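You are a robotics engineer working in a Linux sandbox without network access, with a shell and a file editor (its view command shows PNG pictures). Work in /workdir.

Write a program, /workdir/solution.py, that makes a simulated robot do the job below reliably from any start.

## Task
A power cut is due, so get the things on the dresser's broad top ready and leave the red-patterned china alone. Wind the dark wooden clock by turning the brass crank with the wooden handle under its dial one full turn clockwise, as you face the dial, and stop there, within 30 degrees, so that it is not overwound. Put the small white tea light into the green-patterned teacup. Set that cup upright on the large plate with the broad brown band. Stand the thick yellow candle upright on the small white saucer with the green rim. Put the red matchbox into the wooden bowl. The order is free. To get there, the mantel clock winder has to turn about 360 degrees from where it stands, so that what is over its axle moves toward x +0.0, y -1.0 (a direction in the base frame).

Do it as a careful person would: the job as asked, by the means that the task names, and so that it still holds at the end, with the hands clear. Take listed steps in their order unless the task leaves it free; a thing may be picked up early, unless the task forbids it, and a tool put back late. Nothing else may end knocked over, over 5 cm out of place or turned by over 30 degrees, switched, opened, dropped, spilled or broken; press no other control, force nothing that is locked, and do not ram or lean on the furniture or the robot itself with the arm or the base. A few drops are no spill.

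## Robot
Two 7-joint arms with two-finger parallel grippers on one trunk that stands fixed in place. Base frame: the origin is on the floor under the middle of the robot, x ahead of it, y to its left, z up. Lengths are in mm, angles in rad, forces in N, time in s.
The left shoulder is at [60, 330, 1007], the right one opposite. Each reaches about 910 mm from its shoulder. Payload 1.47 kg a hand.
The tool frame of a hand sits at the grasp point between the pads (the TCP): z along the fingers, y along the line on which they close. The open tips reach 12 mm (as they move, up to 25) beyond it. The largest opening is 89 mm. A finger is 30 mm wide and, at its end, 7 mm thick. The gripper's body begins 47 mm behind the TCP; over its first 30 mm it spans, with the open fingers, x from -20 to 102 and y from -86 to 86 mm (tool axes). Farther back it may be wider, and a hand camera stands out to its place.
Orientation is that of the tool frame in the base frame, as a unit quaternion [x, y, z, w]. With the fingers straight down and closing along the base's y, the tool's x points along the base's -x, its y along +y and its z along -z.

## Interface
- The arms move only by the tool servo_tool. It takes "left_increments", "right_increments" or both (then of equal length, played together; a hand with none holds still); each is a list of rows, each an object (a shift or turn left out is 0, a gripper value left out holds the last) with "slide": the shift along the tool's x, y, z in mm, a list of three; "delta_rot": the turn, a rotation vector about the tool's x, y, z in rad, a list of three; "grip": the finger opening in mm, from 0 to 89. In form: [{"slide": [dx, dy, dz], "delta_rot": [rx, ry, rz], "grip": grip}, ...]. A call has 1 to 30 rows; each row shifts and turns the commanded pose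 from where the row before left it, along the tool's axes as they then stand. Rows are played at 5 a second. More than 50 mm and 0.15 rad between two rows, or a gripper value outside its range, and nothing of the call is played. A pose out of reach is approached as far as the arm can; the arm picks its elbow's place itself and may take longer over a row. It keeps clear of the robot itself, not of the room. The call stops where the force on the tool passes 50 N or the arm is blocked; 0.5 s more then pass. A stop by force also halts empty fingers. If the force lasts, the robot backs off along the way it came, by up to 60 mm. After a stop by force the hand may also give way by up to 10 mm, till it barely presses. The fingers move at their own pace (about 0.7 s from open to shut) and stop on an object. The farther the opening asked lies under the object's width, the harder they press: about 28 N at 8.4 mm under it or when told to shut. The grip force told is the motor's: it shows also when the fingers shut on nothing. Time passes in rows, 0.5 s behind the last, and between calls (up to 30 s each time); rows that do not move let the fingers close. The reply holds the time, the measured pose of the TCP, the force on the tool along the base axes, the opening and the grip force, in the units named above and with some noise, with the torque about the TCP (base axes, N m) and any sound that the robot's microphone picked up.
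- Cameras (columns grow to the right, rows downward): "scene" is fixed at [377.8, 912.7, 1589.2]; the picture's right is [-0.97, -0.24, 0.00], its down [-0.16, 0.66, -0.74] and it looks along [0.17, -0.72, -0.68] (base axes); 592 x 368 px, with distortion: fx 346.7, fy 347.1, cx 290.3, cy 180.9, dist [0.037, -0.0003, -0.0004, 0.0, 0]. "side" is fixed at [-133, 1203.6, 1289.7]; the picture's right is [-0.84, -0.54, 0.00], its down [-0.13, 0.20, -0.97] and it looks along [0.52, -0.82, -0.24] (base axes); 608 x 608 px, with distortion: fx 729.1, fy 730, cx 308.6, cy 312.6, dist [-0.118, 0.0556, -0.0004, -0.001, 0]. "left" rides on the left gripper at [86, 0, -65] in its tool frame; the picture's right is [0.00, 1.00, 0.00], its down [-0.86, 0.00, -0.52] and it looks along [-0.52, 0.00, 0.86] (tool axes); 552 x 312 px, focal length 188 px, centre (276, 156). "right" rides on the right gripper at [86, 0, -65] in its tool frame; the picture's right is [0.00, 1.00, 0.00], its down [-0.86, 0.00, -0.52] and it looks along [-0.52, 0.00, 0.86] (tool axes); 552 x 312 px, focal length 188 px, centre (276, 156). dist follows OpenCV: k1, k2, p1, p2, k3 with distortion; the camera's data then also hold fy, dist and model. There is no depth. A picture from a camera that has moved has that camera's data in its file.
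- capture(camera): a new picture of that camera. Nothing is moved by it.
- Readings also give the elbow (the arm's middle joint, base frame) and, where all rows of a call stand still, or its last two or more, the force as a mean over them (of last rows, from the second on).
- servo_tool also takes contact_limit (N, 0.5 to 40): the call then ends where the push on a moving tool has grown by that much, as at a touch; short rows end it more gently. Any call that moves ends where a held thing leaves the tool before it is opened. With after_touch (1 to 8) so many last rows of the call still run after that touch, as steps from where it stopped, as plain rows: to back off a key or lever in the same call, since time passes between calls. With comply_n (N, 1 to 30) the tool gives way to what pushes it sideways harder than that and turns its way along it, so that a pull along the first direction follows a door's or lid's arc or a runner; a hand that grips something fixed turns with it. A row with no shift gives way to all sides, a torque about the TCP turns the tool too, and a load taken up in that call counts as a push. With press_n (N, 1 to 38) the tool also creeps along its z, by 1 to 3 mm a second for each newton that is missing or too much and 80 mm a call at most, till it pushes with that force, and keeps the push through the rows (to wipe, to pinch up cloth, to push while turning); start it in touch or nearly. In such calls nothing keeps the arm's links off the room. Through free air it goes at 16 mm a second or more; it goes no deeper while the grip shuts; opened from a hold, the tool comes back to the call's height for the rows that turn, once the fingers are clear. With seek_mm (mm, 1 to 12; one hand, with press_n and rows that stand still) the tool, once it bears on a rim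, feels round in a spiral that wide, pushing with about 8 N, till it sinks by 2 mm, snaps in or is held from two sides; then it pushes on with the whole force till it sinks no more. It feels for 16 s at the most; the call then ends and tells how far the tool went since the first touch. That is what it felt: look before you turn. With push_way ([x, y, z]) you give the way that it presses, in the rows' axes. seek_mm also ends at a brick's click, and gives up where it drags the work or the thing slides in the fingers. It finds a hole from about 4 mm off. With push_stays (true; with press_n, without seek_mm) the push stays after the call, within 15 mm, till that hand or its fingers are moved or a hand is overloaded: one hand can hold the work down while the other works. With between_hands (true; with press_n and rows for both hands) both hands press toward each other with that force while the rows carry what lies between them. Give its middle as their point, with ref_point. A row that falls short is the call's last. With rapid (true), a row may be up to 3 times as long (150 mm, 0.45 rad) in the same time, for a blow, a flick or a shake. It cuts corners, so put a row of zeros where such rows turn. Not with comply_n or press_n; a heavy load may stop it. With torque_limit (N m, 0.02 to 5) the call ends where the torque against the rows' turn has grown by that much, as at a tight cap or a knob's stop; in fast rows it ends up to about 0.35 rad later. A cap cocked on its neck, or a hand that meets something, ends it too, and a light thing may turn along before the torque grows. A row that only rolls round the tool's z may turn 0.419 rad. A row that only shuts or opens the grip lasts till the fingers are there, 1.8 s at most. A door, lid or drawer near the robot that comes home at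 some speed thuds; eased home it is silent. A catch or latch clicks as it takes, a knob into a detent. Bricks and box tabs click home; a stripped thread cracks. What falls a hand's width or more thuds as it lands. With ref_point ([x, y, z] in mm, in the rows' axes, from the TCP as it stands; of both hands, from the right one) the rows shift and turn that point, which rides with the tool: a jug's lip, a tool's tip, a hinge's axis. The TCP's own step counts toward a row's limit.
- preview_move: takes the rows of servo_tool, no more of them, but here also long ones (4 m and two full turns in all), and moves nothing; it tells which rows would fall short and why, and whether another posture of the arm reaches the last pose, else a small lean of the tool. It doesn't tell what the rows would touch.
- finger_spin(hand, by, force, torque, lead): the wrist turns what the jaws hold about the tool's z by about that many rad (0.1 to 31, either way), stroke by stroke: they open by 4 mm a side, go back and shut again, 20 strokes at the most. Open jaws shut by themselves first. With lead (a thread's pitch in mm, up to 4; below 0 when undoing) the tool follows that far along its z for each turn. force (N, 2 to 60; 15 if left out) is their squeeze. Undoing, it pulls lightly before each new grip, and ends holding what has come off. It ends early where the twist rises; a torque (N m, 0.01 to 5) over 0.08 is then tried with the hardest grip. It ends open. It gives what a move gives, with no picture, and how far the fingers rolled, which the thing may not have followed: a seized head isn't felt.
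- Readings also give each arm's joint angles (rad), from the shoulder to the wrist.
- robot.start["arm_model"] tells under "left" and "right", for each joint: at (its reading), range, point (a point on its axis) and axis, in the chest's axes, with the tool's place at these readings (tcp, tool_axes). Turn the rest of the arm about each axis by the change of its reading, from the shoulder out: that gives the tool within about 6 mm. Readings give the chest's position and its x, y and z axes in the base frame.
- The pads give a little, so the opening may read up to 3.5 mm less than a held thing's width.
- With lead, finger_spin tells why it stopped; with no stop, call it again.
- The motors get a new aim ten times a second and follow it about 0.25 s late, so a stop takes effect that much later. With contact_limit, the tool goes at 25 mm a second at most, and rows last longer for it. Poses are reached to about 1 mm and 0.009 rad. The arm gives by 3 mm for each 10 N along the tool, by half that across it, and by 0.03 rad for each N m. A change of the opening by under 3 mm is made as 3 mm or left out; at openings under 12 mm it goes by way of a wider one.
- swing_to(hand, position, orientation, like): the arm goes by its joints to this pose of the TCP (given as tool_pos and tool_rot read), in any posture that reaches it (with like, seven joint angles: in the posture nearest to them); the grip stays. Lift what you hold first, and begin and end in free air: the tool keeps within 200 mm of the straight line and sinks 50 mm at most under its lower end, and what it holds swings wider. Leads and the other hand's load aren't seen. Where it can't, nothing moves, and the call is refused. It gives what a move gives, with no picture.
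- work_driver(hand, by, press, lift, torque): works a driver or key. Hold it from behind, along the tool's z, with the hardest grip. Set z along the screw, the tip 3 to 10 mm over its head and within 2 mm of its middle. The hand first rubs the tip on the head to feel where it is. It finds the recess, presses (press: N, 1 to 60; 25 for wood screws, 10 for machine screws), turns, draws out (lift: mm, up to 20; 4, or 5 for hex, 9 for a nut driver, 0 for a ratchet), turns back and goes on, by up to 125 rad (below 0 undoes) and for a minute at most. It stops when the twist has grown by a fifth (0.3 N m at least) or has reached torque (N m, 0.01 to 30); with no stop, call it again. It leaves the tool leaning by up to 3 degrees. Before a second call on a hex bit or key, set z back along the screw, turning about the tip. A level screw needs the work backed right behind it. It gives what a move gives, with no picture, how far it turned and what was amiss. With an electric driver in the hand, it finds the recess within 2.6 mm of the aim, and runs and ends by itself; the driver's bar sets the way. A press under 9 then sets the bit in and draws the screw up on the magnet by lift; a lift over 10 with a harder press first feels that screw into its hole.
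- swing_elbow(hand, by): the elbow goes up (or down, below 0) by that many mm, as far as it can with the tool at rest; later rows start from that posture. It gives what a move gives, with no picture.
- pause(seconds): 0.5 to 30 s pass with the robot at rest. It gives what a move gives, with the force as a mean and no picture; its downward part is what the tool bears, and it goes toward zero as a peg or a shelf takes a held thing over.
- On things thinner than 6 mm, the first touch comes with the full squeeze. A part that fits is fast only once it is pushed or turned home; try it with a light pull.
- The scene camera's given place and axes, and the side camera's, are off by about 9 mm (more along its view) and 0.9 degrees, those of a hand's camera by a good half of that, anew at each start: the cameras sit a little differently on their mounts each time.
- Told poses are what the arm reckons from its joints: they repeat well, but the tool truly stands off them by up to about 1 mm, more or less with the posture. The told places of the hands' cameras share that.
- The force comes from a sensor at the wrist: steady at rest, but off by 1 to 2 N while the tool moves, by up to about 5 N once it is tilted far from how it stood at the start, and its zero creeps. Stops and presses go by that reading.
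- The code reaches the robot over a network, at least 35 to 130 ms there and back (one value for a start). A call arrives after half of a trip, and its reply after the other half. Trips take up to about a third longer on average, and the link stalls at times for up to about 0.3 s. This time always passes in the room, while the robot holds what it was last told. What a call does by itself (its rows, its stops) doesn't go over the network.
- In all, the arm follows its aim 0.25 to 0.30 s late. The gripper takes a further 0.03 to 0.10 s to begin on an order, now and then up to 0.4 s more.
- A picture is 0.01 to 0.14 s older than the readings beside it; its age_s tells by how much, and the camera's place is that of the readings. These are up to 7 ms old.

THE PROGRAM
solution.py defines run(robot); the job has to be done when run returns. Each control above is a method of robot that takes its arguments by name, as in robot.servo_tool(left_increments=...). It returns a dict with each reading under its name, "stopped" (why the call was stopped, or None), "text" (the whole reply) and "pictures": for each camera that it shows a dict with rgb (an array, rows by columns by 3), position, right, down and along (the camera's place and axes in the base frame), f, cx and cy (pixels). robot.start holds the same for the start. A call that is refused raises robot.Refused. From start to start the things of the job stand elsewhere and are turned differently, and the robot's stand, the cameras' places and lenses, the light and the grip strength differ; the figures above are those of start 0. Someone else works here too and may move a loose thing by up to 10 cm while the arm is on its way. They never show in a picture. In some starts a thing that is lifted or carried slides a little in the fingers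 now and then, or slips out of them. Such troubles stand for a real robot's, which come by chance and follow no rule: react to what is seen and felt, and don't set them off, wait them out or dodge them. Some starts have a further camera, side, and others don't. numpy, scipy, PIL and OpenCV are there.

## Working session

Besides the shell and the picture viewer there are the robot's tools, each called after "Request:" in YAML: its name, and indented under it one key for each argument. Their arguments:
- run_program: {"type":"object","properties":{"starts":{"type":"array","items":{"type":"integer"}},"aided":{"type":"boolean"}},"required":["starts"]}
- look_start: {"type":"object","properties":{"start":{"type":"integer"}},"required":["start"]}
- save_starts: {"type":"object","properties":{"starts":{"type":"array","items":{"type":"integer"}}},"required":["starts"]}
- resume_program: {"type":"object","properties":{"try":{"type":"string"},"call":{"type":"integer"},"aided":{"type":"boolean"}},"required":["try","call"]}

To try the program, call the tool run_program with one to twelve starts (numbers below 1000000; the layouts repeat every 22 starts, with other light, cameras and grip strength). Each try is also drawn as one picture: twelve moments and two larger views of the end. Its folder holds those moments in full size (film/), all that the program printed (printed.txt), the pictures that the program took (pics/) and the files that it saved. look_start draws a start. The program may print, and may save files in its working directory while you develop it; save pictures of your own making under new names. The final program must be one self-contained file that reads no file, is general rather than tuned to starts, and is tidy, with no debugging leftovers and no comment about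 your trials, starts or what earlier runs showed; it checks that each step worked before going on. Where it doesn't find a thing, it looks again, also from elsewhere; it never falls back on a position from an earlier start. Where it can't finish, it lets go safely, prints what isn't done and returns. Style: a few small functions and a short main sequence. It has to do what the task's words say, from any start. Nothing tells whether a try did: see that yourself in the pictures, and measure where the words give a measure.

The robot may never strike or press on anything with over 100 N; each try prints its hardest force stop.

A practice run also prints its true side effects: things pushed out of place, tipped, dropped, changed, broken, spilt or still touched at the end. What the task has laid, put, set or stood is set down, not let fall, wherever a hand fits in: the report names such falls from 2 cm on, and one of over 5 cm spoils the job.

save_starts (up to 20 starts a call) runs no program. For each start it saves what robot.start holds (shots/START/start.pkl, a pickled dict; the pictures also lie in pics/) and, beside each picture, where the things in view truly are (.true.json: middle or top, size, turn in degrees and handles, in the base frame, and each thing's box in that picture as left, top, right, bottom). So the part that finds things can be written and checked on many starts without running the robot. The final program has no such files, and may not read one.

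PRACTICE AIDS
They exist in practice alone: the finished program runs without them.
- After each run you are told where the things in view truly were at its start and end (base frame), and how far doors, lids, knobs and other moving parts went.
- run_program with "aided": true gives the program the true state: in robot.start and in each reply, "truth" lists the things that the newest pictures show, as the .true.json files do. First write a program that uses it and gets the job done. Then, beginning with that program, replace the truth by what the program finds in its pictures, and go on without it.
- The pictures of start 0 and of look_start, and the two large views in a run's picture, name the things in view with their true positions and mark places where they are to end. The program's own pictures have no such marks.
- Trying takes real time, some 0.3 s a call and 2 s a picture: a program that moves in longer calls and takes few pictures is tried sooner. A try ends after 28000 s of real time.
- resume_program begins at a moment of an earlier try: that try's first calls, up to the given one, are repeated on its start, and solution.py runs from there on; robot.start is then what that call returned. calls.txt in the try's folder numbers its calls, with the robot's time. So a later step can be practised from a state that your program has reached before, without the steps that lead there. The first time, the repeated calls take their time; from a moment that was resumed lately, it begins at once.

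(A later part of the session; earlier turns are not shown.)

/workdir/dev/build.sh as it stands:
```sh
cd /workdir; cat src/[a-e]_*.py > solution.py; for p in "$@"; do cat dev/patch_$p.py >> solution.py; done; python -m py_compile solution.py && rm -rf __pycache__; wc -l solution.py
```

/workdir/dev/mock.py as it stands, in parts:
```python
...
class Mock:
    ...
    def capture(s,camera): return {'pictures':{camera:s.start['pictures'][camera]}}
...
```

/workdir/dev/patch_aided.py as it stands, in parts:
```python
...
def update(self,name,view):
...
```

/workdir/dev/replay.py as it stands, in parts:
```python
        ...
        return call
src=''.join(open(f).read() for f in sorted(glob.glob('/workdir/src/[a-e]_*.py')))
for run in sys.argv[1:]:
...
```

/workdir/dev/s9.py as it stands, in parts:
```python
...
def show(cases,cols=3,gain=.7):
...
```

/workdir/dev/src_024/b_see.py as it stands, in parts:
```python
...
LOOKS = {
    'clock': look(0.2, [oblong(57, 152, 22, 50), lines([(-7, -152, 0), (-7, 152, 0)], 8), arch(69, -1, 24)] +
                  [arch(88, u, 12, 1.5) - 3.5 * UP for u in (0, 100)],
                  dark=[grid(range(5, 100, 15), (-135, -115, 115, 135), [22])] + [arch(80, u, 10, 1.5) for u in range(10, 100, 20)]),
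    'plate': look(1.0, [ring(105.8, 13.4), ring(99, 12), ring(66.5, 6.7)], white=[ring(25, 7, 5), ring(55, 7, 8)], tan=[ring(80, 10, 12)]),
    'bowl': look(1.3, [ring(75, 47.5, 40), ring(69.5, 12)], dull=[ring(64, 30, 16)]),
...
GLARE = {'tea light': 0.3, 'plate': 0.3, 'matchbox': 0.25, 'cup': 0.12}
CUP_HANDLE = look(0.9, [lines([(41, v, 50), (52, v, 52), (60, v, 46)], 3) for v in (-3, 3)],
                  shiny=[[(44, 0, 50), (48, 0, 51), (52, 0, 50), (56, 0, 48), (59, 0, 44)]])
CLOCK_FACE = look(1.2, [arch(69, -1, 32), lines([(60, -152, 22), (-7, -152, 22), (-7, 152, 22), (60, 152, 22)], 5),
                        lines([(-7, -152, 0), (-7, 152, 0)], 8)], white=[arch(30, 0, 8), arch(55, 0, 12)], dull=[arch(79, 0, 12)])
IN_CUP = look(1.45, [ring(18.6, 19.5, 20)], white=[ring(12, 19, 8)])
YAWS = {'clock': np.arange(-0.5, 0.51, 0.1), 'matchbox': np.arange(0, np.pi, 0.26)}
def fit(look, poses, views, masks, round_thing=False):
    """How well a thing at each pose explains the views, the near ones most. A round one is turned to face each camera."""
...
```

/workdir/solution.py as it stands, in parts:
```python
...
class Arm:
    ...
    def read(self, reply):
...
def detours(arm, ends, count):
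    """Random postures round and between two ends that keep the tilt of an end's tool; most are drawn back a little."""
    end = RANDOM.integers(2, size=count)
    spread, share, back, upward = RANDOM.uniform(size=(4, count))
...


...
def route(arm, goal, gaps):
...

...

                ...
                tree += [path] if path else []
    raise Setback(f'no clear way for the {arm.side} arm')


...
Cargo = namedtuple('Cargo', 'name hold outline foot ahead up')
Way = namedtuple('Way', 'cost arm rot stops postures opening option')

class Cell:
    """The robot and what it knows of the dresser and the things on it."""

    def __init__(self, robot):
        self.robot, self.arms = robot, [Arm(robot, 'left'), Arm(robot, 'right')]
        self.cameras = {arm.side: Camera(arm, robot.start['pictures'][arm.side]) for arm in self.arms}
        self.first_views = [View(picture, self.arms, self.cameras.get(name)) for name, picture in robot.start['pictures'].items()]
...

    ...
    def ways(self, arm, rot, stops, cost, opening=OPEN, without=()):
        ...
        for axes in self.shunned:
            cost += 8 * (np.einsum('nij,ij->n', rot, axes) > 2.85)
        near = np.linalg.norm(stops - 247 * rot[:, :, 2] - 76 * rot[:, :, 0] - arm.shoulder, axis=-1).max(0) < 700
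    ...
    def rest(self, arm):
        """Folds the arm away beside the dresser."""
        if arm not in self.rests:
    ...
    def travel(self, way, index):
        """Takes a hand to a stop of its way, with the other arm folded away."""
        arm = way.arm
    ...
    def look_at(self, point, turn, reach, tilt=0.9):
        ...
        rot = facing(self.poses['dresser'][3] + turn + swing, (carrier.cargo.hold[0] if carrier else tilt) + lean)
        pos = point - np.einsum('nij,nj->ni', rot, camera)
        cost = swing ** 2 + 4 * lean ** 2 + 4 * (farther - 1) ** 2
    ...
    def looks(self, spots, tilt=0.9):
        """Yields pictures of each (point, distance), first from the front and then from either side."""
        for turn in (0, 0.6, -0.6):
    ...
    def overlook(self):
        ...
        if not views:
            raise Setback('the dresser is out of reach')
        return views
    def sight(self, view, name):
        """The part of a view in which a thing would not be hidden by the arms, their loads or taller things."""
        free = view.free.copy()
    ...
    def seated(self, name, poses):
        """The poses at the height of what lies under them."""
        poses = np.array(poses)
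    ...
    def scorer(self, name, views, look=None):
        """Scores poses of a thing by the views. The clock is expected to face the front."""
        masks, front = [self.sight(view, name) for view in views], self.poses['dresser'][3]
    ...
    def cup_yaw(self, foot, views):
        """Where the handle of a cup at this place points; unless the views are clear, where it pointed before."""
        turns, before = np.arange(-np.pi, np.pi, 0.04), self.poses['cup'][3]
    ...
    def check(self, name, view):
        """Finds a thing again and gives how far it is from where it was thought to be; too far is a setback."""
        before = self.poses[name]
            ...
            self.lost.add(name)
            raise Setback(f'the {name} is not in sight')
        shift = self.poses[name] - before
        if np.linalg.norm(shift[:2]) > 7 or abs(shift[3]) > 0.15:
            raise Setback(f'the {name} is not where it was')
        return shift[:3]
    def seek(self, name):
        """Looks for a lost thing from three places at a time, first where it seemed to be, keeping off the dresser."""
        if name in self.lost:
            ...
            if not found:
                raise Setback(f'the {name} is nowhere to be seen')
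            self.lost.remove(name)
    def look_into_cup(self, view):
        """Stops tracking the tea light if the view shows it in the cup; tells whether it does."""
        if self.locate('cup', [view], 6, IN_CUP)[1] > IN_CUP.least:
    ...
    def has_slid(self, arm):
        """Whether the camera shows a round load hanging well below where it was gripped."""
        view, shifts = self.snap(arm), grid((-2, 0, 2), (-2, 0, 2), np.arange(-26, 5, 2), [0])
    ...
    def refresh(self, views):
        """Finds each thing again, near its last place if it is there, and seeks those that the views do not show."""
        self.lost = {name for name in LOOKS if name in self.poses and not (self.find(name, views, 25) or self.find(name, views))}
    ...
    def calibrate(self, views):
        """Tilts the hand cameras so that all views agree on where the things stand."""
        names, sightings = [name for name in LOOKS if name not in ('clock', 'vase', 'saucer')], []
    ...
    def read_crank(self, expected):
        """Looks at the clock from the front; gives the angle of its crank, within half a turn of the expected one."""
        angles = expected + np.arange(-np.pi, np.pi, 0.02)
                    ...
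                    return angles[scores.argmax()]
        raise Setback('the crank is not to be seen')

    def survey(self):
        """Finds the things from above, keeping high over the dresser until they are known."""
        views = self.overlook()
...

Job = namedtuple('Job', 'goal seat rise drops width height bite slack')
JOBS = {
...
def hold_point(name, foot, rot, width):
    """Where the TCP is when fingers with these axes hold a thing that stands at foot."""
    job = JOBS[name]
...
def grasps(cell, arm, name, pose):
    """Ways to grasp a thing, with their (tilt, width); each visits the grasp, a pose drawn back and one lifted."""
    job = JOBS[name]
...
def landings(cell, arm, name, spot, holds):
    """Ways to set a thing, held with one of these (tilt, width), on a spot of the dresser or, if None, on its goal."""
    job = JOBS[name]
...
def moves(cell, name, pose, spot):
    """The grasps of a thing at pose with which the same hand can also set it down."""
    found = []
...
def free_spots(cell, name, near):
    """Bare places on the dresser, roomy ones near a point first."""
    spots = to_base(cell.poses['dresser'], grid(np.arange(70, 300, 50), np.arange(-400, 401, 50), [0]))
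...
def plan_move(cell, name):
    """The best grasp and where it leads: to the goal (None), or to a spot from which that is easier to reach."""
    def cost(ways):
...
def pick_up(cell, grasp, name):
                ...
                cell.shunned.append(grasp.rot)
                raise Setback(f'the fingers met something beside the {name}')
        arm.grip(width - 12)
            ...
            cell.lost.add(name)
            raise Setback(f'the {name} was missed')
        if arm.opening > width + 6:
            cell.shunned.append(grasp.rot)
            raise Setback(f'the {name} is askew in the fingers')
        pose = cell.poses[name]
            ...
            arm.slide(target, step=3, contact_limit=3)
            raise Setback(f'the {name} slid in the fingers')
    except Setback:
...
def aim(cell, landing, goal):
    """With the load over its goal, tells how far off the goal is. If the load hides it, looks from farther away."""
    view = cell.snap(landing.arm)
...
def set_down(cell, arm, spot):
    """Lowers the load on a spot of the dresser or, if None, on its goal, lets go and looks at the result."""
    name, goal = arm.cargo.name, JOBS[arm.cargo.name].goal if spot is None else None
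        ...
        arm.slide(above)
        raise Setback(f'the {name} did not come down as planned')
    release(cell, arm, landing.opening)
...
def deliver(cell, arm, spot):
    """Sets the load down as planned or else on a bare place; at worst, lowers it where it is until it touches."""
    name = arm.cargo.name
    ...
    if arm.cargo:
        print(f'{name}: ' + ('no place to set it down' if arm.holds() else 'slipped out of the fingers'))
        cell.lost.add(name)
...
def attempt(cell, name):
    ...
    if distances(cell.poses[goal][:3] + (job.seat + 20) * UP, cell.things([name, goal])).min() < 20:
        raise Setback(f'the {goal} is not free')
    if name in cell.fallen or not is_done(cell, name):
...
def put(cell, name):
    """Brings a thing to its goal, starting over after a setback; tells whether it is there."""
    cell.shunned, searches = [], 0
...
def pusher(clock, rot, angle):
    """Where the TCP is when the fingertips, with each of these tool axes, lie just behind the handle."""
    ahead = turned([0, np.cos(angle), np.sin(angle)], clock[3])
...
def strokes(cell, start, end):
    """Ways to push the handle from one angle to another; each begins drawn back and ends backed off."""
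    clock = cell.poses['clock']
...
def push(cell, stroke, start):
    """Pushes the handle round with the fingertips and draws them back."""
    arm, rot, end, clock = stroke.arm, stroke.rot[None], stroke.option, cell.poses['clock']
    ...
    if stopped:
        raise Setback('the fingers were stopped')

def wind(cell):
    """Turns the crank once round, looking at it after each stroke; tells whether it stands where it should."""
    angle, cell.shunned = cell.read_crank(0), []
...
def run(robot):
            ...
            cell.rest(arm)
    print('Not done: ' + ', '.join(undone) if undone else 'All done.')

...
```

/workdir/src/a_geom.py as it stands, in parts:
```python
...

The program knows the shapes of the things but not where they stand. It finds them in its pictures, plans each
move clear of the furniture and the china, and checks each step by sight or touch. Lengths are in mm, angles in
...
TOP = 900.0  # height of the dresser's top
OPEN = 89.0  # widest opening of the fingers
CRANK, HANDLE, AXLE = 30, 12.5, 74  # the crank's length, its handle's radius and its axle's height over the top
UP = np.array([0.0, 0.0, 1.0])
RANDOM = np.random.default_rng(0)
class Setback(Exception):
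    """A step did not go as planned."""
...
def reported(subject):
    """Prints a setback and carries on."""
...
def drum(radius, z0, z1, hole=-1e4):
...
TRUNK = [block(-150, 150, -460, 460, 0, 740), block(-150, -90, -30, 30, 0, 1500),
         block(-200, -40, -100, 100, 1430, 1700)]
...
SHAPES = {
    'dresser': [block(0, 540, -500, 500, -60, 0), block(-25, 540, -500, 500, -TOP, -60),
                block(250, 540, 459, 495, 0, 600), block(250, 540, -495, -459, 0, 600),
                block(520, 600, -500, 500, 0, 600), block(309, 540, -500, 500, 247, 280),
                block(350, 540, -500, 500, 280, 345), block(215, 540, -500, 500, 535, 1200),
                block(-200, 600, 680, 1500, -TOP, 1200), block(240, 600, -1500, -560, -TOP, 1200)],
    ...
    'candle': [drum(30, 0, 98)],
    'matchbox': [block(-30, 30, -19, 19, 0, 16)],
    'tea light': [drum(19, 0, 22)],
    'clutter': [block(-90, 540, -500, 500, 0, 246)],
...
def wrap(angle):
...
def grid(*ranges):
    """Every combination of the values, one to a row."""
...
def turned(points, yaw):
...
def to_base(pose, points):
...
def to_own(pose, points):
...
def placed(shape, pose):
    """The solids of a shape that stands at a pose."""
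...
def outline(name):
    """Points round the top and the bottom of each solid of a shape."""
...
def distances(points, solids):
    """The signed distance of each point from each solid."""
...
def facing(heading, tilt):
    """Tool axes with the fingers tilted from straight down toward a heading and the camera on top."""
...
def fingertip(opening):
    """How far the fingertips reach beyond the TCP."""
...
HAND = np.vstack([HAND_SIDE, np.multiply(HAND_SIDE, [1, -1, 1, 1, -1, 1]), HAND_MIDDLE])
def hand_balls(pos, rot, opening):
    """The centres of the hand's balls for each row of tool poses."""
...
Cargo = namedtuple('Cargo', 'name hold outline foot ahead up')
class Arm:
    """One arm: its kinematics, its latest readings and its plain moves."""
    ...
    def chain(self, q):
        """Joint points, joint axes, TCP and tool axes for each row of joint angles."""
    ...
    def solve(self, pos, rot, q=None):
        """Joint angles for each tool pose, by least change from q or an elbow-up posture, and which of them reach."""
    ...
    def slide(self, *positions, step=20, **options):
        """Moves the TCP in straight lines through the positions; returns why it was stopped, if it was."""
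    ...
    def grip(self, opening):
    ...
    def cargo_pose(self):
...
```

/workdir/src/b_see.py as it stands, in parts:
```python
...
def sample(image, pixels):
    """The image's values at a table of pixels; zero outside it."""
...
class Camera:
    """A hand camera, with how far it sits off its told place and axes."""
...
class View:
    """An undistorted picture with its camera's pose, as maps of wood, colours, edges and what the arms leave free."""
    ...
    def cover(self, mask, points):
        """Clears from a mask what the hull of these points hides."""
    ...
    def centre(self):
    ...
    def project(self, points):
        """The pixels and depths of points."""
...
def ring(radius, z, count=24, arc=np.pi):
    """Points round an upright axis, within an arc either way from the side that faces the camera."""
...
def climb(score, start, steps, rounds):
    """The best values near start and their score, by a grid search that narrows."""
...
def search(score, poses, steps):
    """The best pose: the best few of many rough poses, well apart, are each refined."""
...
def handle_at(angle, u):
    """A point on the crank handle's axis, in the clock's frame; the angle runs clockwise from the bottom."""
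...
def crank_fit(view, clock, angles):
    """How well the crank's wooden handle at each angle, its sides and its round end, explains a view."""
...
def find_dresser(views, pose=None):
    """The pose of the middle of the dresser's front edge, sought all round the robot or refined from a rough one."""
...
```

```bash
cd /workdir && cat > src/c_plan.py <<'EOF'


# ---------------------------------------------------------------- routes

LEVERS = np.array([650, 650, 450, 450, 250, 280, 120])  # about how far each joint moves the hand per rad

# One way to do a step: the hand keeps its axes and opening and visits the stops, in these postures of the arm.
Way = namedtuple('Way', 'cost arm rot stops postures opening option')


def best(ways):
    if not ways:
        raise Setback('out of reach')
    return min(ways, key=lambda way: way.cost)


def apart(q, other):
    return np.linalg.norm((q - other) * LEVERS, axis=-1)


def detours(arm, ends, count):
    """Random postures round and between two ends that keep the tilt of an end's tool; most are drawn back a little."""
    end = RANDOM.integers(2, size=count)
    spread, share, back, upward = RANDOM.uniform(size=(4, count))
    q = ends[end]
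    q[:, 0] += spread ** 2 * (share * (ends[1 - end, 0] - q[:, 0]) + RANDOM.normal(0, 0.25, count))
    _, _, pos, rot = arm.chain(q)
    pos[:, :2] -= (pos - arm.shoulder)[:, :2] * (np.sqrt(spread) * (0.65 * back - 0.08))[:, None]
    pos[:, 2] += spread ** 2 * (upward - 0.15) * (150 if arm.cargo else 400)
    twist = Rotation.from_rotvec(np.outer(spread * RANDOM.normal(0, 0.3, count), UP)).as_matrix()
    q, reached = arm.solve(pos, twist @ rot, q)
    return q[reached]


def route(arm, goal, gaps):
    """The postures that lead to goal with all gaps kept open. Short detours come first, and low ones for a load."""
    def clear(start, end):
        room = gaps(np.linspace(start, end, int(apart(start, end) / 14) + 3))
        return (room >= np.minimum(margin, np.minimum(room[0], room[-1])) - 2).all()

    def link(tree, node):
        nearest = sorted(tree[1:], key=lambda path: apart(path[-1], node))[:2]
        return next((path + [node] for path in tree[:1] + nearest if clear(path[-1], node)), None)

    trees = [[[arm.q]], [[goal]]]
    for margin in (18, 14, 10, 8, 6, 6):
        if clear(arm.q, goal):
            return [goal]
        nodes = detours(arm, np.array([arm.q, goal]), 250)
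        nodes = nodes[gaps(nodes).min(1) > 0.7 * margin]
        cost = apart(nodes, arm.q) + apart(nodes, goal) + 5 * bool(arm.cargo) * arm.chain(nodes)[2][:, 2]
        for node in nodes[np.argsort(cost)]:
            there, back = links = [link(tree, node) for tree in trees]
            if there and back:
                return there[1:] + back[-2::-1]
            for tree, path in zip(trees, links):
                tree += [path] if path else []
    raise Setback(f'no clear way for the {arm.side} arm')


# ---------------------------------------------------------------- the robot at the dresser

DISHES = {'plate': (70, 4), 'saucer': (35, 4), 'bowl': (60, 8)}  # the radius and the height of each one's floor


class Cell:
    """The robot and what it knows of the dresser and the things on it.

    poses: where each thing was last seen; lost: those no longer there; fallen: those not set down properly;
    shunned: tool axes that did not work in the present job; rests: each arm's folded posture.
    """

    def __init__(self, robot):
        self.robot, self.arms = robot, [Arm(robot, 'left'), Arm(robot, 'right')]
        pictures = robot.start['pictures']
        self.cameras = {arm.side: Camera(arm, pictures[arm.side]) for arm in self.arms}
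        self.first_views = [View(picture, self.arms, self.cameras.get(name)) for name, picture in pictures.items()]
        self.poses = {'dresser': find_dresser(self.first_views)}
        self.poses['clutter'] = self.poses['dresser']
        self.rests, self.shunned, self.lost, self.fallen = {}, [], set(), set()

    # Moving

    def other(self, arm):
        return self.arms[1 - self.arms.index(arm)]

    def things(self, without=()):
        return np.vstack([placed(SHAPES[name], pose) for name, pose in self.poses.items() if name not in without])

    def obstacles(self, arm, other_q, without=()):
        column = [drum(70, 0, 900), drum(100, 900, 1070)]
        columns = [placed(column, np.r_[each.shoulder[:2], 0, 0]) for each in self.arms]
        other = [] if other_q is None else [self.other(arm).solids(other_q)]
        return np.vstack([self.things(without), TRUNK, *columns, *other])

    def ways(self, arm, rot, stops, cost, opening=OPEN, without=()):
        """The feasible ones of many options. Narrow gaps, strained joints and a long way there add to their cost."""
        solids = self.obstacles(arm, self.rests.get(self.other(arm)), without)
        cost, opening = cost + np.zeros(len(rot)), opening + np.zeros(len(rot))
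        for axes in self.shunned:
            cost += 8 * (np.einsum('nij,ij->n', rot, axes) > 2.85)
        near = np.linalg.norm(stops - 247 * rot[:, :, 2] - 76 * rot[:, :, 0] - arm.shoulder, axis=-1).max(0) < 700
        live, q, postures = np.flatnonzero(np.isfinite(cost) & near), None, np.zeros((len(stops), len(rot), 7))
        for stop, posture in zip(stops, postures):
            if not len(live):
                return []
            q, reached = arm.solve(stop[live], rot[live], q)
            posture[live], gaps = q, arm.gaps(q, opening[live], solids)
            strain = q ** 2 @ [0, 0, 0.12, 0, 0.12, 0, 0.04] + 0.5 * np.exp((arm.LOW[3] - q[:, 3]) / 0.15)
            cost[live] += (2 * np.exp(-gaps.clip(0) / 8).sum(1) + strain) / len(stops)
            good = reached & (gaps.min(1) > 0)
            live, q = live[good], q[good]
        cost += apart(postures[0], arm.q) / 8000
        return [Way(cost[i], arm, rot[i], np.array(stops)[:, i], postures[:, i], opening[i], i) for i in live]

    def move(self, arm, goal, tries=3):
        """Takes the arm to a posture, planning anew if it strays. A load stays upright and over the dresser."""
        cargo, dresser = arm.cargo, self.poses['dresser']
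        solids = self.obstacles(arm, self.other(arm).q, [cargo.name] if cargo else [])

        def gaps(q):
            room = arm.gaps(q, arm.opening, solids)
            if not cargo:
                return room
            _, _, pos, rot = arm.chain(q)
            load = distances(pos[:, None] + cargo.outline @ rot.transpose(0, 2, 1), solids).min(1)
            return np.c_[room, load, 450 * ((rot @ cargo.up)[:, 2] - 0.94), to_own(dresser, pos)[:, 0] - 20]

        for q in route(arm, goal, gaps):
            for part in np.linspace(arm.q, q, int(abs(q - arm.q)[:6].max() / 0.8) + 2)[1:]:
                arm.swing(part)
                if tries and apart(arm.q, part) > 300 and apart(part, goal) > 1:
                    return self.move(arm, goal, tries - 1)

    def rest(self, arm):
        """Folds the arm away beside the dresser."""
        if arm not in self.rests:
            heading = np.radians(np.arange(-75, 76, 15))
            spots, cost = arm.shoulder + turned([230, 0, 230], heading), abs(heading + 1.05 * arm.sense)
            self.rests[arm] = best(self.ways(arm, facing(heading, 0 * heading), [spots], cost)).postures[0]
        if abs(arm.q - self.rests[arm]).max() > 0.2:
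            self.move(arm, self.rests[arm])

    def travel(self, way, index):
        """Takes a hand to a stop of its way, with the other arm folded away."""
        arm = way.arm
        self.rest(self.other(arm))
        if not arm.cargo:
            arm.grip(min(arm.opening, way.opening))
        self.move(arm, way.postures[index])
        if not arm.cargo:
            arm.grip(way.opening)

    # Taking pictures

    def snap(self, arm):
        return View(self.robot.capture(camera=arm.side)['pictures'][arm.side], self.arms, self.cameras[arm.side])

    def look_at(self, point, turn, reach, tilt=0.9):
        """Takes a picture of a point from about this turn from the front, distance and tilt of the hand."""
        carrier, dresser = next((arm for arm in self.arms if arm.cargo), None), self.poses['dresser']
        leans = [0] if carrier else (-0.4, -0.2, 0, 0.2, 0.4)
        swing, lean, farther = grid(np.radians(np.arange(-75, 76, 15)), leans, (0.8, 1, 1.2)).T
        ahead = np.c_[86 - 0.36 * reach * farther, 0 * farther, 0.93 * reach * farther - 65]
        rot = facing(dresser[3] + turn + swing, (carrier.cargo.hold[0] if carrier else tilt) + lean)
        pos = point - np.einsum('nij,nj->ni', rot, ahead)
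        cost = swing ** 2 + 4 * lean ** 2 + 4 * (farther - 1) ** 2
        if carrier:
            cramped = distances(pos, self.things([carrier.cargo.name])).min(1) < 95
            cost[cramped | (to_own(dresser, pos)[:, 0] < 40)] = np.inf
        way = best([way for arm in ([carrier] if carrier else self.arms) for way in self.ways(arm, rot, [pos], cost)])
        self.travel(way, 0)
        return self.snap(way.arm)

    def looks(self, spots, tilt=0.9):
        """Yields pictures of each (point, distance), first from the front and then from either side."""
        for turn in (0, 0.6, -0.6):
            for point, reach in spots:
                with suppress(Setback):
                    yield self.look_at(point, turn, reach, tilt)

    def top_views(self):
        return self.looks([(to_base(self.poses['dresser'], [220, v, 0]), 460) for v in (320, 0, -320)])

    def clock_views(self):
        return self.looks([(to_base(self.poses['clock'], [-20, 0, 100]), 280)], 1.35)

    def overlook(self):
        views = list(islice(self.top_views(), 3))
        if not views:
            raise Setback('the dresser is out of reach')
        return views

    # Finding things

    def sight(self, view, name):
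        """The part of a view in which a thing would not be hidden by the arms, their loads or taller things."""
        free = view.free.copy()
        for load in view.loads:
            view.cover(free, load)
        for other in set(self.poses) & set(LOOKS) - {'bowl' if name == 'matchbox' else name}:
            if outline(other)[:, 2].max() > outline(name)[:, 2].max():
                for part in outline(other).reshape(len(SHAPES[other]), -1, 3):
                    view.cover(free, to_base(self.poses[other], part))
        return free

    def share_in_sight(self, view, name):
        edges = to_base(self.poses[name], LOOKS[name].segments[:, 0])
        return sample(self.sight(view, name), view.project(edges[None])[0]).mean()

    def seated(self, name, poses):
        """The poses at the height of what lies under them."""
        poses = np.array(poses)
        poses[..., 2] = TOP
        for dish, (radius, floor) in DISHES.items():
            if dish in self.poses and name in JOBS:
                poses[..., 2] += floor * (np.linalg.norm((poses - self.poses[dish])[..., :2], axis=-1) < radius)
        return poses

    def scorer(self, name, views, look=None):
        """Scores poses of a thing by the views. The clock is expected to face the front."""
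        masks, front = [self.sight(view, name) for view in views], self.poses['dresser'][3]
        return lambda poses: (fit(look or LOOKS[name], self.seated(name, poses), views, masks, name not in YAWS)
                              - (name == 'clock') * abs(poses[:, 3] - front))

    def places(self, name, step):
        """A grid of points on the dresser's top. The vase stands wholly on it and clear of the other things."""
        inset = 36 * (name == 'vase')
        points = grid(np.arange(inset, 530 - inset, step), np.arange(inset - 500, 500 - inset, step), [0])
        points = to_base(self.poses['dresser'], points)
        if name == 'vase':
            return points[distances(points + 20 * UP, self.things([name, 'clutter'])).min(1) > 12]
        return points

    def locate(self, name, views, reach=None, look=None):
        """The pose that best explains the views, and its score. With a reach, it is sought near the last one."""
        def away(points):
            return np.linalg.norm(points[:, :2] - self.poses[name][:2], axis=1) if reach else np.zeros(len(points))

        score = self.scorer(name, views, look)
        step = np.clip((min(view.centre[2] for view in views) - TOP) / 60, 3, 7) * (2 if name == 'clock' else 1)
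        places, yaws = self.places(name, step), self.poses['dresser'][3] + YAWS.get(name, np.zeros(1))
        places = places[away(places) <= away(places).min() + (reach or 0)]
        poses = np.c_[np.repeat(places, len(yaws), 0), np.tile(yaws, len(places))]
        steps = (step, step, 0, np.ptp(yaws[:2]))
        pose = search(lambda tries: score(tries) - (away(tries) / 80 - 0.05).clip(0, 0.15), poses, steps)
        return self.seated(name, pose), score(pose[None])[0]

    def cup_yaw(self, foot, views):
        """Where the handle of a cup at this place points; unless the views are clear, where it pointed before."""
        turns, before = np.arange(-np.pi, np.pi, 0.04), self.poses['cup'][3]
        masks = [self.sight(view, 'cup') for view in views]
        for view, mask in zip(views, masks):
            view.cover(mask, foot + ring(38, 56))
        scores = fit(CUP_HANDLE, np.r_[foot, before] + np.outer(turns, [0, 0, 0, 1]), views, masks)
        scores -= np.minimum(abs(turns), 0.5)
        return before + turns[scores.argmax()] * (scores.max() > CUP_HANDLE.least)

    def find(self, name, views, reach=None, look=None, glare=0):
        """Notes where the views show a thing; tells whether they do. Where it was expected, glare is allowed for."""
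        pose, score = self.locate(name, views, reach, look)
        before = self.poses[name]
        if score + glare * (np.linalg.norm((pose - before)[:2]) < 8) < (look or LOOKS[name]).least:
            return False
        if name == 'cup':
            pose[3] = self.cup_yaw(pose[:3], views)
        else:
            pose[3] = before[3] + (name in YAWS) * wrap(2 * (pose[3] - before[3])) / 2
        self.poses[name] = pose
        return True

    def check(self, name, view):
        """Finds a thing again and gives how far it is from where it was thought to be; too far is a setback."""
        before = self.poses[name]
        if not self.find(name, [view], 120, glare=GLARE.get(name, 0)):
            self.lost.add(name)
            raise Setback(f'the {name} is not in sight')
        shift = self.poses[name] - before
        if np.linalg.norm(shift[:2]) > 7 or abs(shift[3]) > 0.15:
            raise Setback(f'the {name} is not where it was')
        return shift[:3]

    def seek(self, name):
        """Looks for a lost thing from three places at a time, first where it seemed to be, keeping off the dresser."""
        if name in self.lost:
            self.poses['clutter'] = self.poses['dresser'] - [0, 0, 140, 0]
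            rounds = [self.looks([(self.poses[name][:3], 300)])] + [self.top_views()] * 3
            found = any(views and self.find(name, views) for views in (list(islice(each, 3)) for each in rounds))
            del self.poses['clutter']
            if not found:
                raise Setback(f'the {name} is nowhere to be seen')
            self.lost.remove(name)

    def look_into_cup(self, view):
        """Stops tracking the tea light if the view shows it in the cup; tells whether it does."""
        if self.locate('cup', [view], 6, IN_CUP)[1] > IN_CUP.least:
            del self.poses['tea light']
            self.lost.discard('tea light')
        return 'tea light' not in self.poses

    def has_slid(self, arm):
        """Whether the camera shows a round load hanging well below where it was gripped."""
        view, shifts = self.snap(arm), grid((-2, 0, 2), (-2, 0, 2), np.arange(-26, 5, 2), [0])
        scores = fit(LOOKS[arm.cargo.name], arm.cargo_pose() + shifts, [view], [view.free], True)
        return scores[shifts[:, 2] < -11].max() > scores[shifts[:, 2] > -7].max() + 0.06

    def read_crank(self, expected):
        """Looks at the clock from the front; gives the angle of its crank, within half a turn of the expected one."""
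        angles = expected + np.arange(-np.pi, np.pi, 0.02)
        for view in self.clock_views():
            if self.find('clock', [view], 120, CLOCK_FACE):
                self.poses['crank'] = self.poses['clock']
                scores = crank_fit(view, self.poses['clock'], angles)
                if scores.max() > 1.2:
                    return angles[scores.argmax()]
        raise Setback('the crank is not to be seen')

    def calibrate(self, views):
        """Tilts the hand cameras so that all views agree on where the things stand."""
        names, sightings = [name for name in LOOKS if name not in ('clock', 'vase', 'saucer')], []
        for index, name in enumerate(names):
            rim = LOOKS[name].segments[0, 0, 2] * UP
            for view in views:
                pose, score = climb(self.scorer(name, [view]), self.poses[name], (5, 5, 0, 0), 5)
                if score > 1.3:
                    sightings.append((view, index, self.poses[name][:3] + rim, view.project(pose[:3] + rim)[0]))

        def errors(values):
            for camera, tilt in zip(self.cameras.values(), values[:6].reshape(2, 3)):
                camera.tilt = Rotation.from_rotvec(0.006 * tilt).as_matrix()
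            shifts = np.c_[20 * values[6:].reshape(-1, 2), np.zeros(len(names))]
            return np.concatenate([values] + [(view.project(point + shifts[index])[0] - pixel) / 0.4
                                              for view, index, point, pixel in sightings])

        errors(least_squares(errors, np.zeros(6 + 2 * len(names)), loss='soft_l1').x)

    def refresh(self, views):
        """Finds each thing again, near its last place if it is there, and seeks those that the views do not show."""
        self.lost = {name for name in LOOKS
                     if name in self.poses and not (self.find(name, views, 25) or self.find(name, views))}
        self.poses.pop('clutter', None)
        for name in sorted(self.lost):
            with suppress(Setback):
                self.seek(name)

    def survey(self):
        """Finds the things from above, keeping high over the dresser until they are known."""
        views = self.overlook()
        for name in LOOKS:
            self.poses[name] = self.locate(name, views)[0]
        self.poses['crank'] = self.poses['clock']
        views += islice(self.clock_views(), 1)
        self.calibrate(views + [view for view in self.first_views if view.camera])
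        self.poses['dresser'] = find_dresser(views, self.poses['dresser'])
        self.refresh(views)
EOF
cat > src/d_task.py <<'EOF'


# ---------------------------------------------------------------- planning a move

# seat: height of the thing's foot over its goal's when it is let go; rise: how far above that it is brought in;
# drops: extra heights to try where the hand does not fit; width, height and bite: where and how deep it is gripped;
# slack: how far the fingers open to let go.
Job = namedtuple('Job', 'goal seat rise drops width height bite slack')
JOBS = {
    'tea light': Job('cup', seat=37, rise=76, drops=[0], width=38, height=13, bite=7, slack=4.5),
    'matchbox': Job('bowl', seat=8, rise=48, drops=[0, 5, 11, 18], width=37, height=13, bite=10, slack=10),
    'cup': Job('plate', seat=4, rise=30, drops=[0], width=75, height=57, bite=24, slack=14),
    'candle': Job('saucer', seat=4, rise=26, drops=[0], width=60, height=70, bite=20, slack=20),
}
TALL = ('cup', 'candle')
NEAR = {'plate': 35, 'saucer': 18, 'bowl': 48}  # how far from the middle of its goal a thing may stand
HEADINGS = np.radians(np.arange(-180, 180, 10))
TILTS = np.radians(np.arange(0, 61, 5))
BACK, LIFT = 70, 24  # how far the hand draws back along its fingers, and how far it lifts a thing


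def hold_point(name, foot, rot, width):
    """Where the TCP is when fingers with these axes hold a thing that stands at foot."""
    job = JOBS[name]
    height = np.maximum(job.height, 3 + abs(rot[:, 2]) @ [15, 0, job.bite])
    return foot + np.outer(height, UP) - (fingertip(width) - job.bite)[:, None] * rot[:, :, 2]


def grasps(cell, arm, name, pose):
    """Ways to grasp a thing, with their (tilt, width); each visits the grasp, a pose drawn back and one lifted."""
    turn, tilt, short = grid(HEADINGS, TILTS, [0, 12] if name == 'matchbox' else [0]).T
    width, room, cost = JOBS[name].width + 0 * turn, 26, tilt ** 2 + short / 12
    crosswise = abs(np.sin(turn)) > 0.75
    if name == 'matchbox':
        askew = np.arcsin(abs(np.where(crosswise, np.cos(turn), np.sin(turn))))
        width, room = np.where(crosswise, 60, 37), 24 + 38 * askew
        cost = cost + askew ** 2 * np.where(crosswise, 25, 8) + short * crosswise
    if name == 'cup':
        cost = cost + np.where(crosswise, np.inf, np.sin(turn) ** 4)
    heading = turn + (pose[3] if name in ('matchbox', 'cup') else 0)
    rot = facing(heading, tilt)
    pos = hold_point(name, pose[:3] - short[:, None] * turned([1, 0, 0], heading), rot, width)
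    stops = [pos, pos - BACK * rot[:, :, 2], pos + LIFT * UP]
    return [way._replace(option=(tilt[way.option], width[way.option]))
            for way in cell.ways(arm, rot, stops, cost, np.minimum(width + room, OPEN), [name])]


def landings(cell, arm, name, spot, holds):
    """Ways to set a thing, held with one of these (tilt, width), on a spot of the dresser or, if None, on its goal."""
    job = JOBS[name]
    if spot is None:
        foot, rise, drops = cell.poses[job.goal][:3] + job.seat * UP, job.rise, job.drops
    else:
        foot, rise, drops = spot[:3], LIFT, [0]
    heading, hold, drop = grid(HEADINGS, np.arange(len(holds)), drops).T
    tilt, width = np.array(holds)[hold.astype(int)].T
    rot = facing(heading, tilt)
    seated = hold_point(name, foot, rot, width)
    pos = seated + np.outer(drop, UP)
    cost = np.where(tilt > 0.36, np.inf, 8 * tilt ** 2) if spot is None and job.goal == 'cup' else (drop / 13) ** 2
    stops = [pos, pos - BACK * rot[:, :, 2], seated + rise * UP]
    return [way._replace(option=(tilt[way.option], width[way.option], drop[way.option]))
            for way in cell.ways(arm, rot, stops, cost, width + job.slack, [name])]


def moves(cell, name, pose, spot):
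    """The grasps of a thing at pose with which the same hand can also set it down."""
    found = []
    for arm in cell.arms:
        picks = grasps(cell, arm, name, pose)
        sets = landings(cell, arm, name, spot, sorted({pick.option for pick in picks})) if picks else []
        found += [pick._replace(cost=pick.cost + min(costs)) for pick in picks
                  if (costs := [way.cost for way in sets if way.option[:2] == pick.option])]
    return found


def free_spots(cell, name, near):
    """Bare places on the dresser, roomy ones near a point first."""
    spots = to_base(cell.poses['dresser'], grid(np.arange(70, 300, 50), np.arange(-400, 401, 50), [0]))
    room = distances(spots + 8 * UP, cell.things([name])[2:]).min(1)
    order = np.argsort(np.linalg.norm(spots - near, axis=1) - 3 * np.minimum(room, 90))
    return [np.r_[spots[i], cell.poses['dresser'][3]] for i in order if room[i] > 48]


def plan_move(cell, name):
    """The best grasp and where it leads: to the goal (None), or to a spot from which that is easier to reach."""
    def cost(ways):
        return min([way.cost for way in ways], default=np.inf)

    pose, goal, holds = cell.poses[name], cell.poses[JOBS[name].goal], grid(TILTS, [JOBS[name].width])
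    first, via = moves(cell, name, pose, None), None
    total, least = cost(first), cost([way for arm in cell.arms for way in landings(cell, arm, name, None, holds)])
    for count, spot in enumerate(free_spots(cell, name, (pose[:3] + goal[:3]) / 2)[:20]):
        if total < least + 4 + count / 2 or np.isinf(least):
            break
        there = moves(cell, name, pose, spot)
        if there and (both := cost(there) + cost(moves(cell, name, spot, None)) + 1) < total:
            first, via, total = there, spot, both
    return best(first), via


# ---------------------------------------------------------------- moving things

def close_in(cell, grasp, name):
    """Brings the open fingers round a thing, looking at it twice on the way; gives where they then are."""
    arm, target = grasp.arm, grasp.stops[0]
    for back in (BACK, BACK / 2):
        target = target + cell.check(name, cell.snap(arm))
        if arm.slide(*(target - np.outer([back, back - BACK / 2], grasp.rot[:, 2])), step=6, contact_limit=4):
            cell.shunned.append(grasp.rot)
            raise Setback(f'the fingers met something beside the {name}')
    return target


def take_hold(cell, grasp, name):
    """Shuts the fingers and checks by their opening that they hold the thing as planned."""
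    arm, width, pose = grasp.arm, grasp.option[1], cell.poses[name]
    arm.grip(width - 12)
    if arm.opening < width - 8:
        cell.lost.add(name)
        raise Setback(f'the {name} was missed')
    if arm.opening > width + 6:
        cell.shunned.append(grasp.rot)
        raise Setback(f'the {name} is askew in the fingers')
    foot, ahead, up = np.vstack([pose[:3] - arm.pos, turned([1, 0, 0], pose[3]), UP]) @ arm.rot
    arm.cargo = Cargo(name, grasp.option, (to_base(pose, outline(name)) - arm.pos) @ arm.rot, foot, ahead, up)


def pick_up(cell, grasp, name):
    """Grips a thing and lifts it. After a setback the thing is left standing and the hand draws back."""
    arm = grasp.arm
    cell.travel(grasp, 1)
    try:
        target = close_in(cell, grasp, name)
        take_hold(cell, grasp, name)
        with suppress(Setback):
            arm.slide(arm.pos + LIFT * UP, step=8)
        if name in TALL and arm.holds() and cell.has_slid(arm):
            cell.shunned.append(grasp.rot)
            arm.slide(target, step=3, contact_limit=3)
            raise Setback(f'the {name} slid in the fingers')
    except Setback:
        arm.cargo = None
        arm.grip(grasp.opening)
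        arm.slide(grasp.stops[1], step=12)
        raise


def aim(cell, landing, goal):
    """With the load over its goal, tells how far off the goal is. If the load hides it, looks from farther away."""
    view = cell.snap(landing.arm)
    if cell.share_in_sight(view, goal) < (0.6 if goal == 'cup' else 0.3):
        view = next(cell.looks([(cell.poses[goal][:3], 260)]), view)
        cell.travel(landing, 2)
    return cell.check(goal, view)


def release(cell, arm, opening):
    cell.poses[arm.cargo.name], arm.cargo = arm.cargo_pose(), None
    arm.grip(opening)


def set_down(cell, arm, spot):
    """Lowers the load on a spot of the dresser or, if None, on its goal, lets go and looks at the result."""
    name = arm.cargo.name
    goal = JOBS[name].goal if spot is None else None
    cell.seek(goal)
    landing = best(landings(cell, arm, name, spot, [arm.cargo.hold]))
    cell.travel(landing, 2)
    target, back, above = landing.stops + (aim(cell, landing, goal) if goal else 0)
    until_touch = goal != 'cup' and not landing.option[2]
    arm.slide(above)
    arm.slide(target - 10 * until_touch * UP, step=3, contact_limit=3)
    if not arm.holds() or (arm.pos[2] > target[2] + 16 and name not in TALL):
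        cell.shunned.append(landing.rot)
        arm.slide(above)
        raise Setback(f'the {name} did not come down as planned')
    release(cell, arm, landing.opening)
    if goal == 'cup':
        arm.grip(28)
    arm.slide(arm.pos + back - target, step=12)
    cell.fallen.discard(name)
    view = cell.snap(arm)
    if not (goal == 'cup' and cell.look_into_cup(view)):
        with suppress(Setback):
            cell.check(name, view)


def deliver(cell, arm, spot):
    """Sets the load down as planned or else on a bare place; at worst, lowers it where it is until it touches."""
    name = arm.cargo.name
    for place in [spot] * 3 + free_spots(cell, name, arm.pos)[:15]:
        if arm.cargo and arm.holds():
            with reported(name):
                set_down(cell, arm, place)
    if arm.cargo:
        print(f'{name}: ' + ('no place to set it down' if arm.holds() else 'slipped out of the fingers'))
        cell.lost.add(name)
        cell.fallen.add(name)
        if arm.holds():
            with suppress(Setback):
                arm.slide(arm.pos + (TOP - 10 - arm.cargo_pose()[2]) * UP, step=5, contact_limit=3)
        release(cell, arm, arm.opening + 8 * arm.holds())
        cell.poses[name] = cell.seated(name, cell.poses[name])


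def is_done(cell, name):
    goal = JOBS[name].goal
    if goal == 'cup':
        return name not in cell.poses
    return name not in cell.lost and np.linalg.norm((cell.poses[name] - cell.poses[goal])[:2]) < NEAR[goal]


def attempt(cell, name):
    """Finds a thing and its goal if they are lost, and moves it. One that has fallen is set down anew in any case."""
    job, goal = JOBS[name], JOBS[name].goal
    cell.seek(goal)
    if goal == 'cup' and name in cell.lost:
        with suppress(Setback):
            if cell.look_into_cup(cell.look_at(cell.poses[goal][:3], 0, 210, 0.4)):
                return
    cell.seek(name)
    if distances(cell.poses[goal][:3] + (job.seat + 20) * UP, cell.things([name, goal])).min() < 20:
        raise Setback(f'the {goal} is not free')
    if name in cell.fallen or not is_done(cell, name):
        grasp, spot = plan_move(cell, name)
        pick_up(cell, grasp, name)
        deliver(cell, grasp.arm, spot)


def put(cell, name):
    """Brings a thing to its goal, starting over after a setback; tells whether it is there."""
    cell.shunned, searches = [], 0
    for _ in range(9):
        if name not in cell.poses or (is_done(cell, name) and name not in cell.fallen) or searches > 1:
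            break
        was_lost = set(cell.lost)
        with reported(name):
            attempt(cell, name)
        searches += bool(was_lost & cell.lost & {name, JOBS[name].goal})
    return is_done(cell, name)


# ---------------------------------------------------------------- winding

PADDLE = 14  # the opening of the fingers while they push the crank's handle


def pusher(clock, rot, angle):
    """Where the TCP is when the fingertips, with each of these tool axes, lie just behind the handle."""
    ahead = turned([0, np.cos(angle), np.sin(angle)], clock[3])
    behind = HANDLE + abs(ahead @ rot) @ [15, PADDLE / 2 + 7, 11]
    return to_base(clock, handle_at(angle, -73)) - np.outer(behind, ahead) - (fingertip(PADDLE) - 12) * rot[:, :, 2]


def handle_gap(clock, pos, rot, angle):
    """The gap between the hand, at each of these poses, and the handle at this angle."""
    balls = to_own(clock, hand_balls(pos, rot, PADDLE))
    nearest = handle_at(angle, balls[..., 0].clip(-86, 0))
    return (np.linalg.norm(balls - nearest, axis=2) - HAND[:, 3]).min(1) - HANDLE


def strokes(cell, start, end):
    """Ways to push the handle from one angle to another; each begins drawn back and ends backed off."""
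    clock = cell.poses['clock']
    turn, tilt = grid(np.radians(np.arange(-100, 101, 10)), np.radians(np.arange(16, 81, 8))).T
    rot, angles = facing(clock[3] + turn, tilt), np.linspace(start, end, int((end - start) / 0.5) + 2)
    pushing = [pusher(clock, rot, angle) for angle in angles]
    enter, leave = pusher(clock, rot, start - 0.4), pusher(clock, rot, end - 0.25)
    overlap = -np.min([handle_gap(clock, pos, rot, angle) for pos, angle in zip(pushing, angles)], 0)
    passing = np.min([handle_gap(clock, pos - back * rot[:, :, 2], rot, angle) for back in range(0, 61, 20)
                      for pos, angle in ((enter, start), (leave, end))], 0)
    cost = np.where((overlap < 5) & (passing > 1), (overlap.clip(0) / 4) ** 2 + 3 / passing.clip(1), np.inf)
    stops = [enter - 75 * rot[:, :, 2], enter, *pushing, leave, leave - 75 * rot[:, :, 2]]
    return [way for arm in cell.arms for way in cell.ways(arm, rot, stops, cost, PADDLE, ['crank'])]


def plan_stroke(cell, start, goal):
    """The longest easy stroke toward the goal angle, about half a turn at most; its option is where it ends."""
    ends = {goal if goal - start < arc + 0.1 else min(start + arc, goal - 0.6) for arc in np.arange(0.5, 3.4, 0.4)}
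    return best([way._replace(cost=way.cost + 2 * (min(goal, start + 3.3) - end), option=end)
                 for end in ends for way in strokes(cell, start, end)])


def push(cell, stroke, start):
    """Pushes the handle round with the fingertips and draws them back."""
    arm, rot, end, clock = stroke.arm, stroke.rot[None], stroke.option, cell.poses['clock']
    angles = np.linspace(start - 0.4, end, int((end - start) / 0.12) + 4)
    path = np.array([pusher(clock, rot, angle)[0] for angle in angles])
    cell.travel(stroke, 0)
    try:
        stopped = arm.slide(stroke.stops[0], path[0], step=6, contact_limit=4)
        if not stopped:
            stopped = arm.slide(*path[1:], contact_limit=10)
            reached = angles[np.linalg.norm(path - arm.pos, axis=1).argmin()]
            arm.slide(pusher(clock, rot, reached - 0.25)[0], step=4)
    finally:
        arm.slide(arm.pos - 75 * stroke.rot[:, 2], step=12)
    if stopped:
        raise Setback('the fingers were stopped')


def wind(cell):
    """Turns the crank once round, looking at it after each stroke; tells whether it stands where it should."""
    angle, cell.shunned = cell.read_crank(0), []
    goal = angle + 2 * np.pi
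    for _ in range(10):
        if angle > goal - 0.25:
            break
        stroke = plan_stroke(cell, angle, goal - 0.05)
        with reported('clock'):
            push(cell, stroke, angle)
        before, angle = angle, cell.read_crank((angle + stroke.option) / 2)
        if angle < before + 0.2:
            cell.shunned.append(stroke.rot)
    return abs(angle - goal) < 0.5


# ---------------------------------------------------------------- the job

def run(robot):
    cell, done = Cell(robot), dict.fromkeys([*JOBS, 'clock'], False)
    with reported('dresser'):
        cell.survey()
        done.update((name, put(cell, name)) for name in JOBS)
        with reported('clock'):
            done['clock'] = wind(cell)
        cell.refresh(cell.overlook())
        done.update((name, put(cell, name)) for name in JOBS)
    for arm in cell.arms:
        with reported(arm.side + ' arm'):
            cell.rest(arm)
    undone = [name for name in done if not done[name]]
    print('Not done: ' + ', '.join(undone) if undone else 'All done.')
EOF
awk 'length>120{print FILENAME": "FNR": "length}' src/*.py; sh dev/build.sh; cd dev; (python replay.py 024_start{65,67,68,69,70,71} > /tmp/r1.txt 2>&1 & python replay.py 024_start{72,73,74,75,76,77} > /tmp/r2.txt 2>&1; wait); cat /tmp/r1.txt /tmp/r2.txt
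```

```text
1240 solution.py
candle: the saucer is not where it was
All done.
024_start65 same 159 160 55
All done.
024_start67 same 139 140 32
All done.
024_start68 same 137 138 33
All done.
024_start69 same 181 182 34
024_start70 DIVERGED (47, 'swing_to', 'swing_to', "{'hand': 'right', 'position': [545.8228041849875, -36.435204071743215, 1022.7846285612424], 'like': [0.8184073424381516, -0.04244885738961658, -0.4433503372016511, 2.3906239282024497, -0.8240573884011", "{'hand': 'right', 'position': [530.1005414891306, -97.98623350613343, 957.6550324123824], 'like': [0.5411558097826986, -0.0899227440600533, -0.15589252722517055, 2.4350025901751504, -1.026758349544002")
candle: the saucer is not where it was
All done.
024_start71 same 136 137 34
All done.
024_start72 same 142 143 28
All done.
024_start73 same 143 144 29
matchbox: the matchbox is askew in the fingers
matchbox: the matchbox is askew in the fingers
All done.
024_start74 same 170 171 48
All done.
024_start75 same 162 163 30
All done.
024_start76 same 147 148 34
All done.
024_start77 same 185 186 36
```

```bash
cd /workdir/dev && sed 's#/workdir/src/#/workdir/dev/src_024/#' replay.py > /tmp/replay_old.py && python /tmp/replay_old.py 024_start70 | cut -c1-200; cat ../runs/024_start70/printed.txt | cut -c1-300; python -m pyflakes ../solution.py 2>&1 | head
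```

```text
024_start70 DIVERGED (47, 'swing_to', 'swing_to', "{'hand': 'right', 'position': [545.8228041849875, -36.435204071743215, 1022.7846285612424], 'like': [0.8184073424381516, -0.04244885738961658, -0.443
matchbox: the right arm refused a move: it found no way there; nothing moved
All done.
calls 141 real 320 cpu 35
python3.13: No module named pyflakes
```

```bash
cd /workdir && python - <<'EOF'
import ast,re,collections
src=open('solution.py').read();t=ast.parse(src)
defs=set()
for n in ast.walk(t):
    if isinstance(n,(ast.FunctionDef,ast.ClassDef)):defs.add(n.name)
    if isinstance(n,ast.Name) and isinstance(n.ctx,ast.Store):defs.add(n.id)
    if isinstance(n,ast.Attribute) and isinstance(n.ctx,ast.Store):defs.add(n.attr)
    if isinstance(n,ast.alias):defs.add(n.asname or n.name)
used=collections.Counter([n.id for n in ast.walk(t) if isinstance(n,ast.Name) and isinstance(n.ctx,ast.Load)]+[n.attr for n in ast.walk(t) if isinstance(n,ast.Attribute) and isinstance(n.ctx,ast.Load)])
print([d for d in defs if not used[d]])
print(re.findall(r'open\(|pickle|truth',src), 'dev only' in src)
EOF
md5sum solution.py
```

```text
['run', '_', '__init__']
[] False
661d16d35c2196f2fca758650a74d1b8  solution.py
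```

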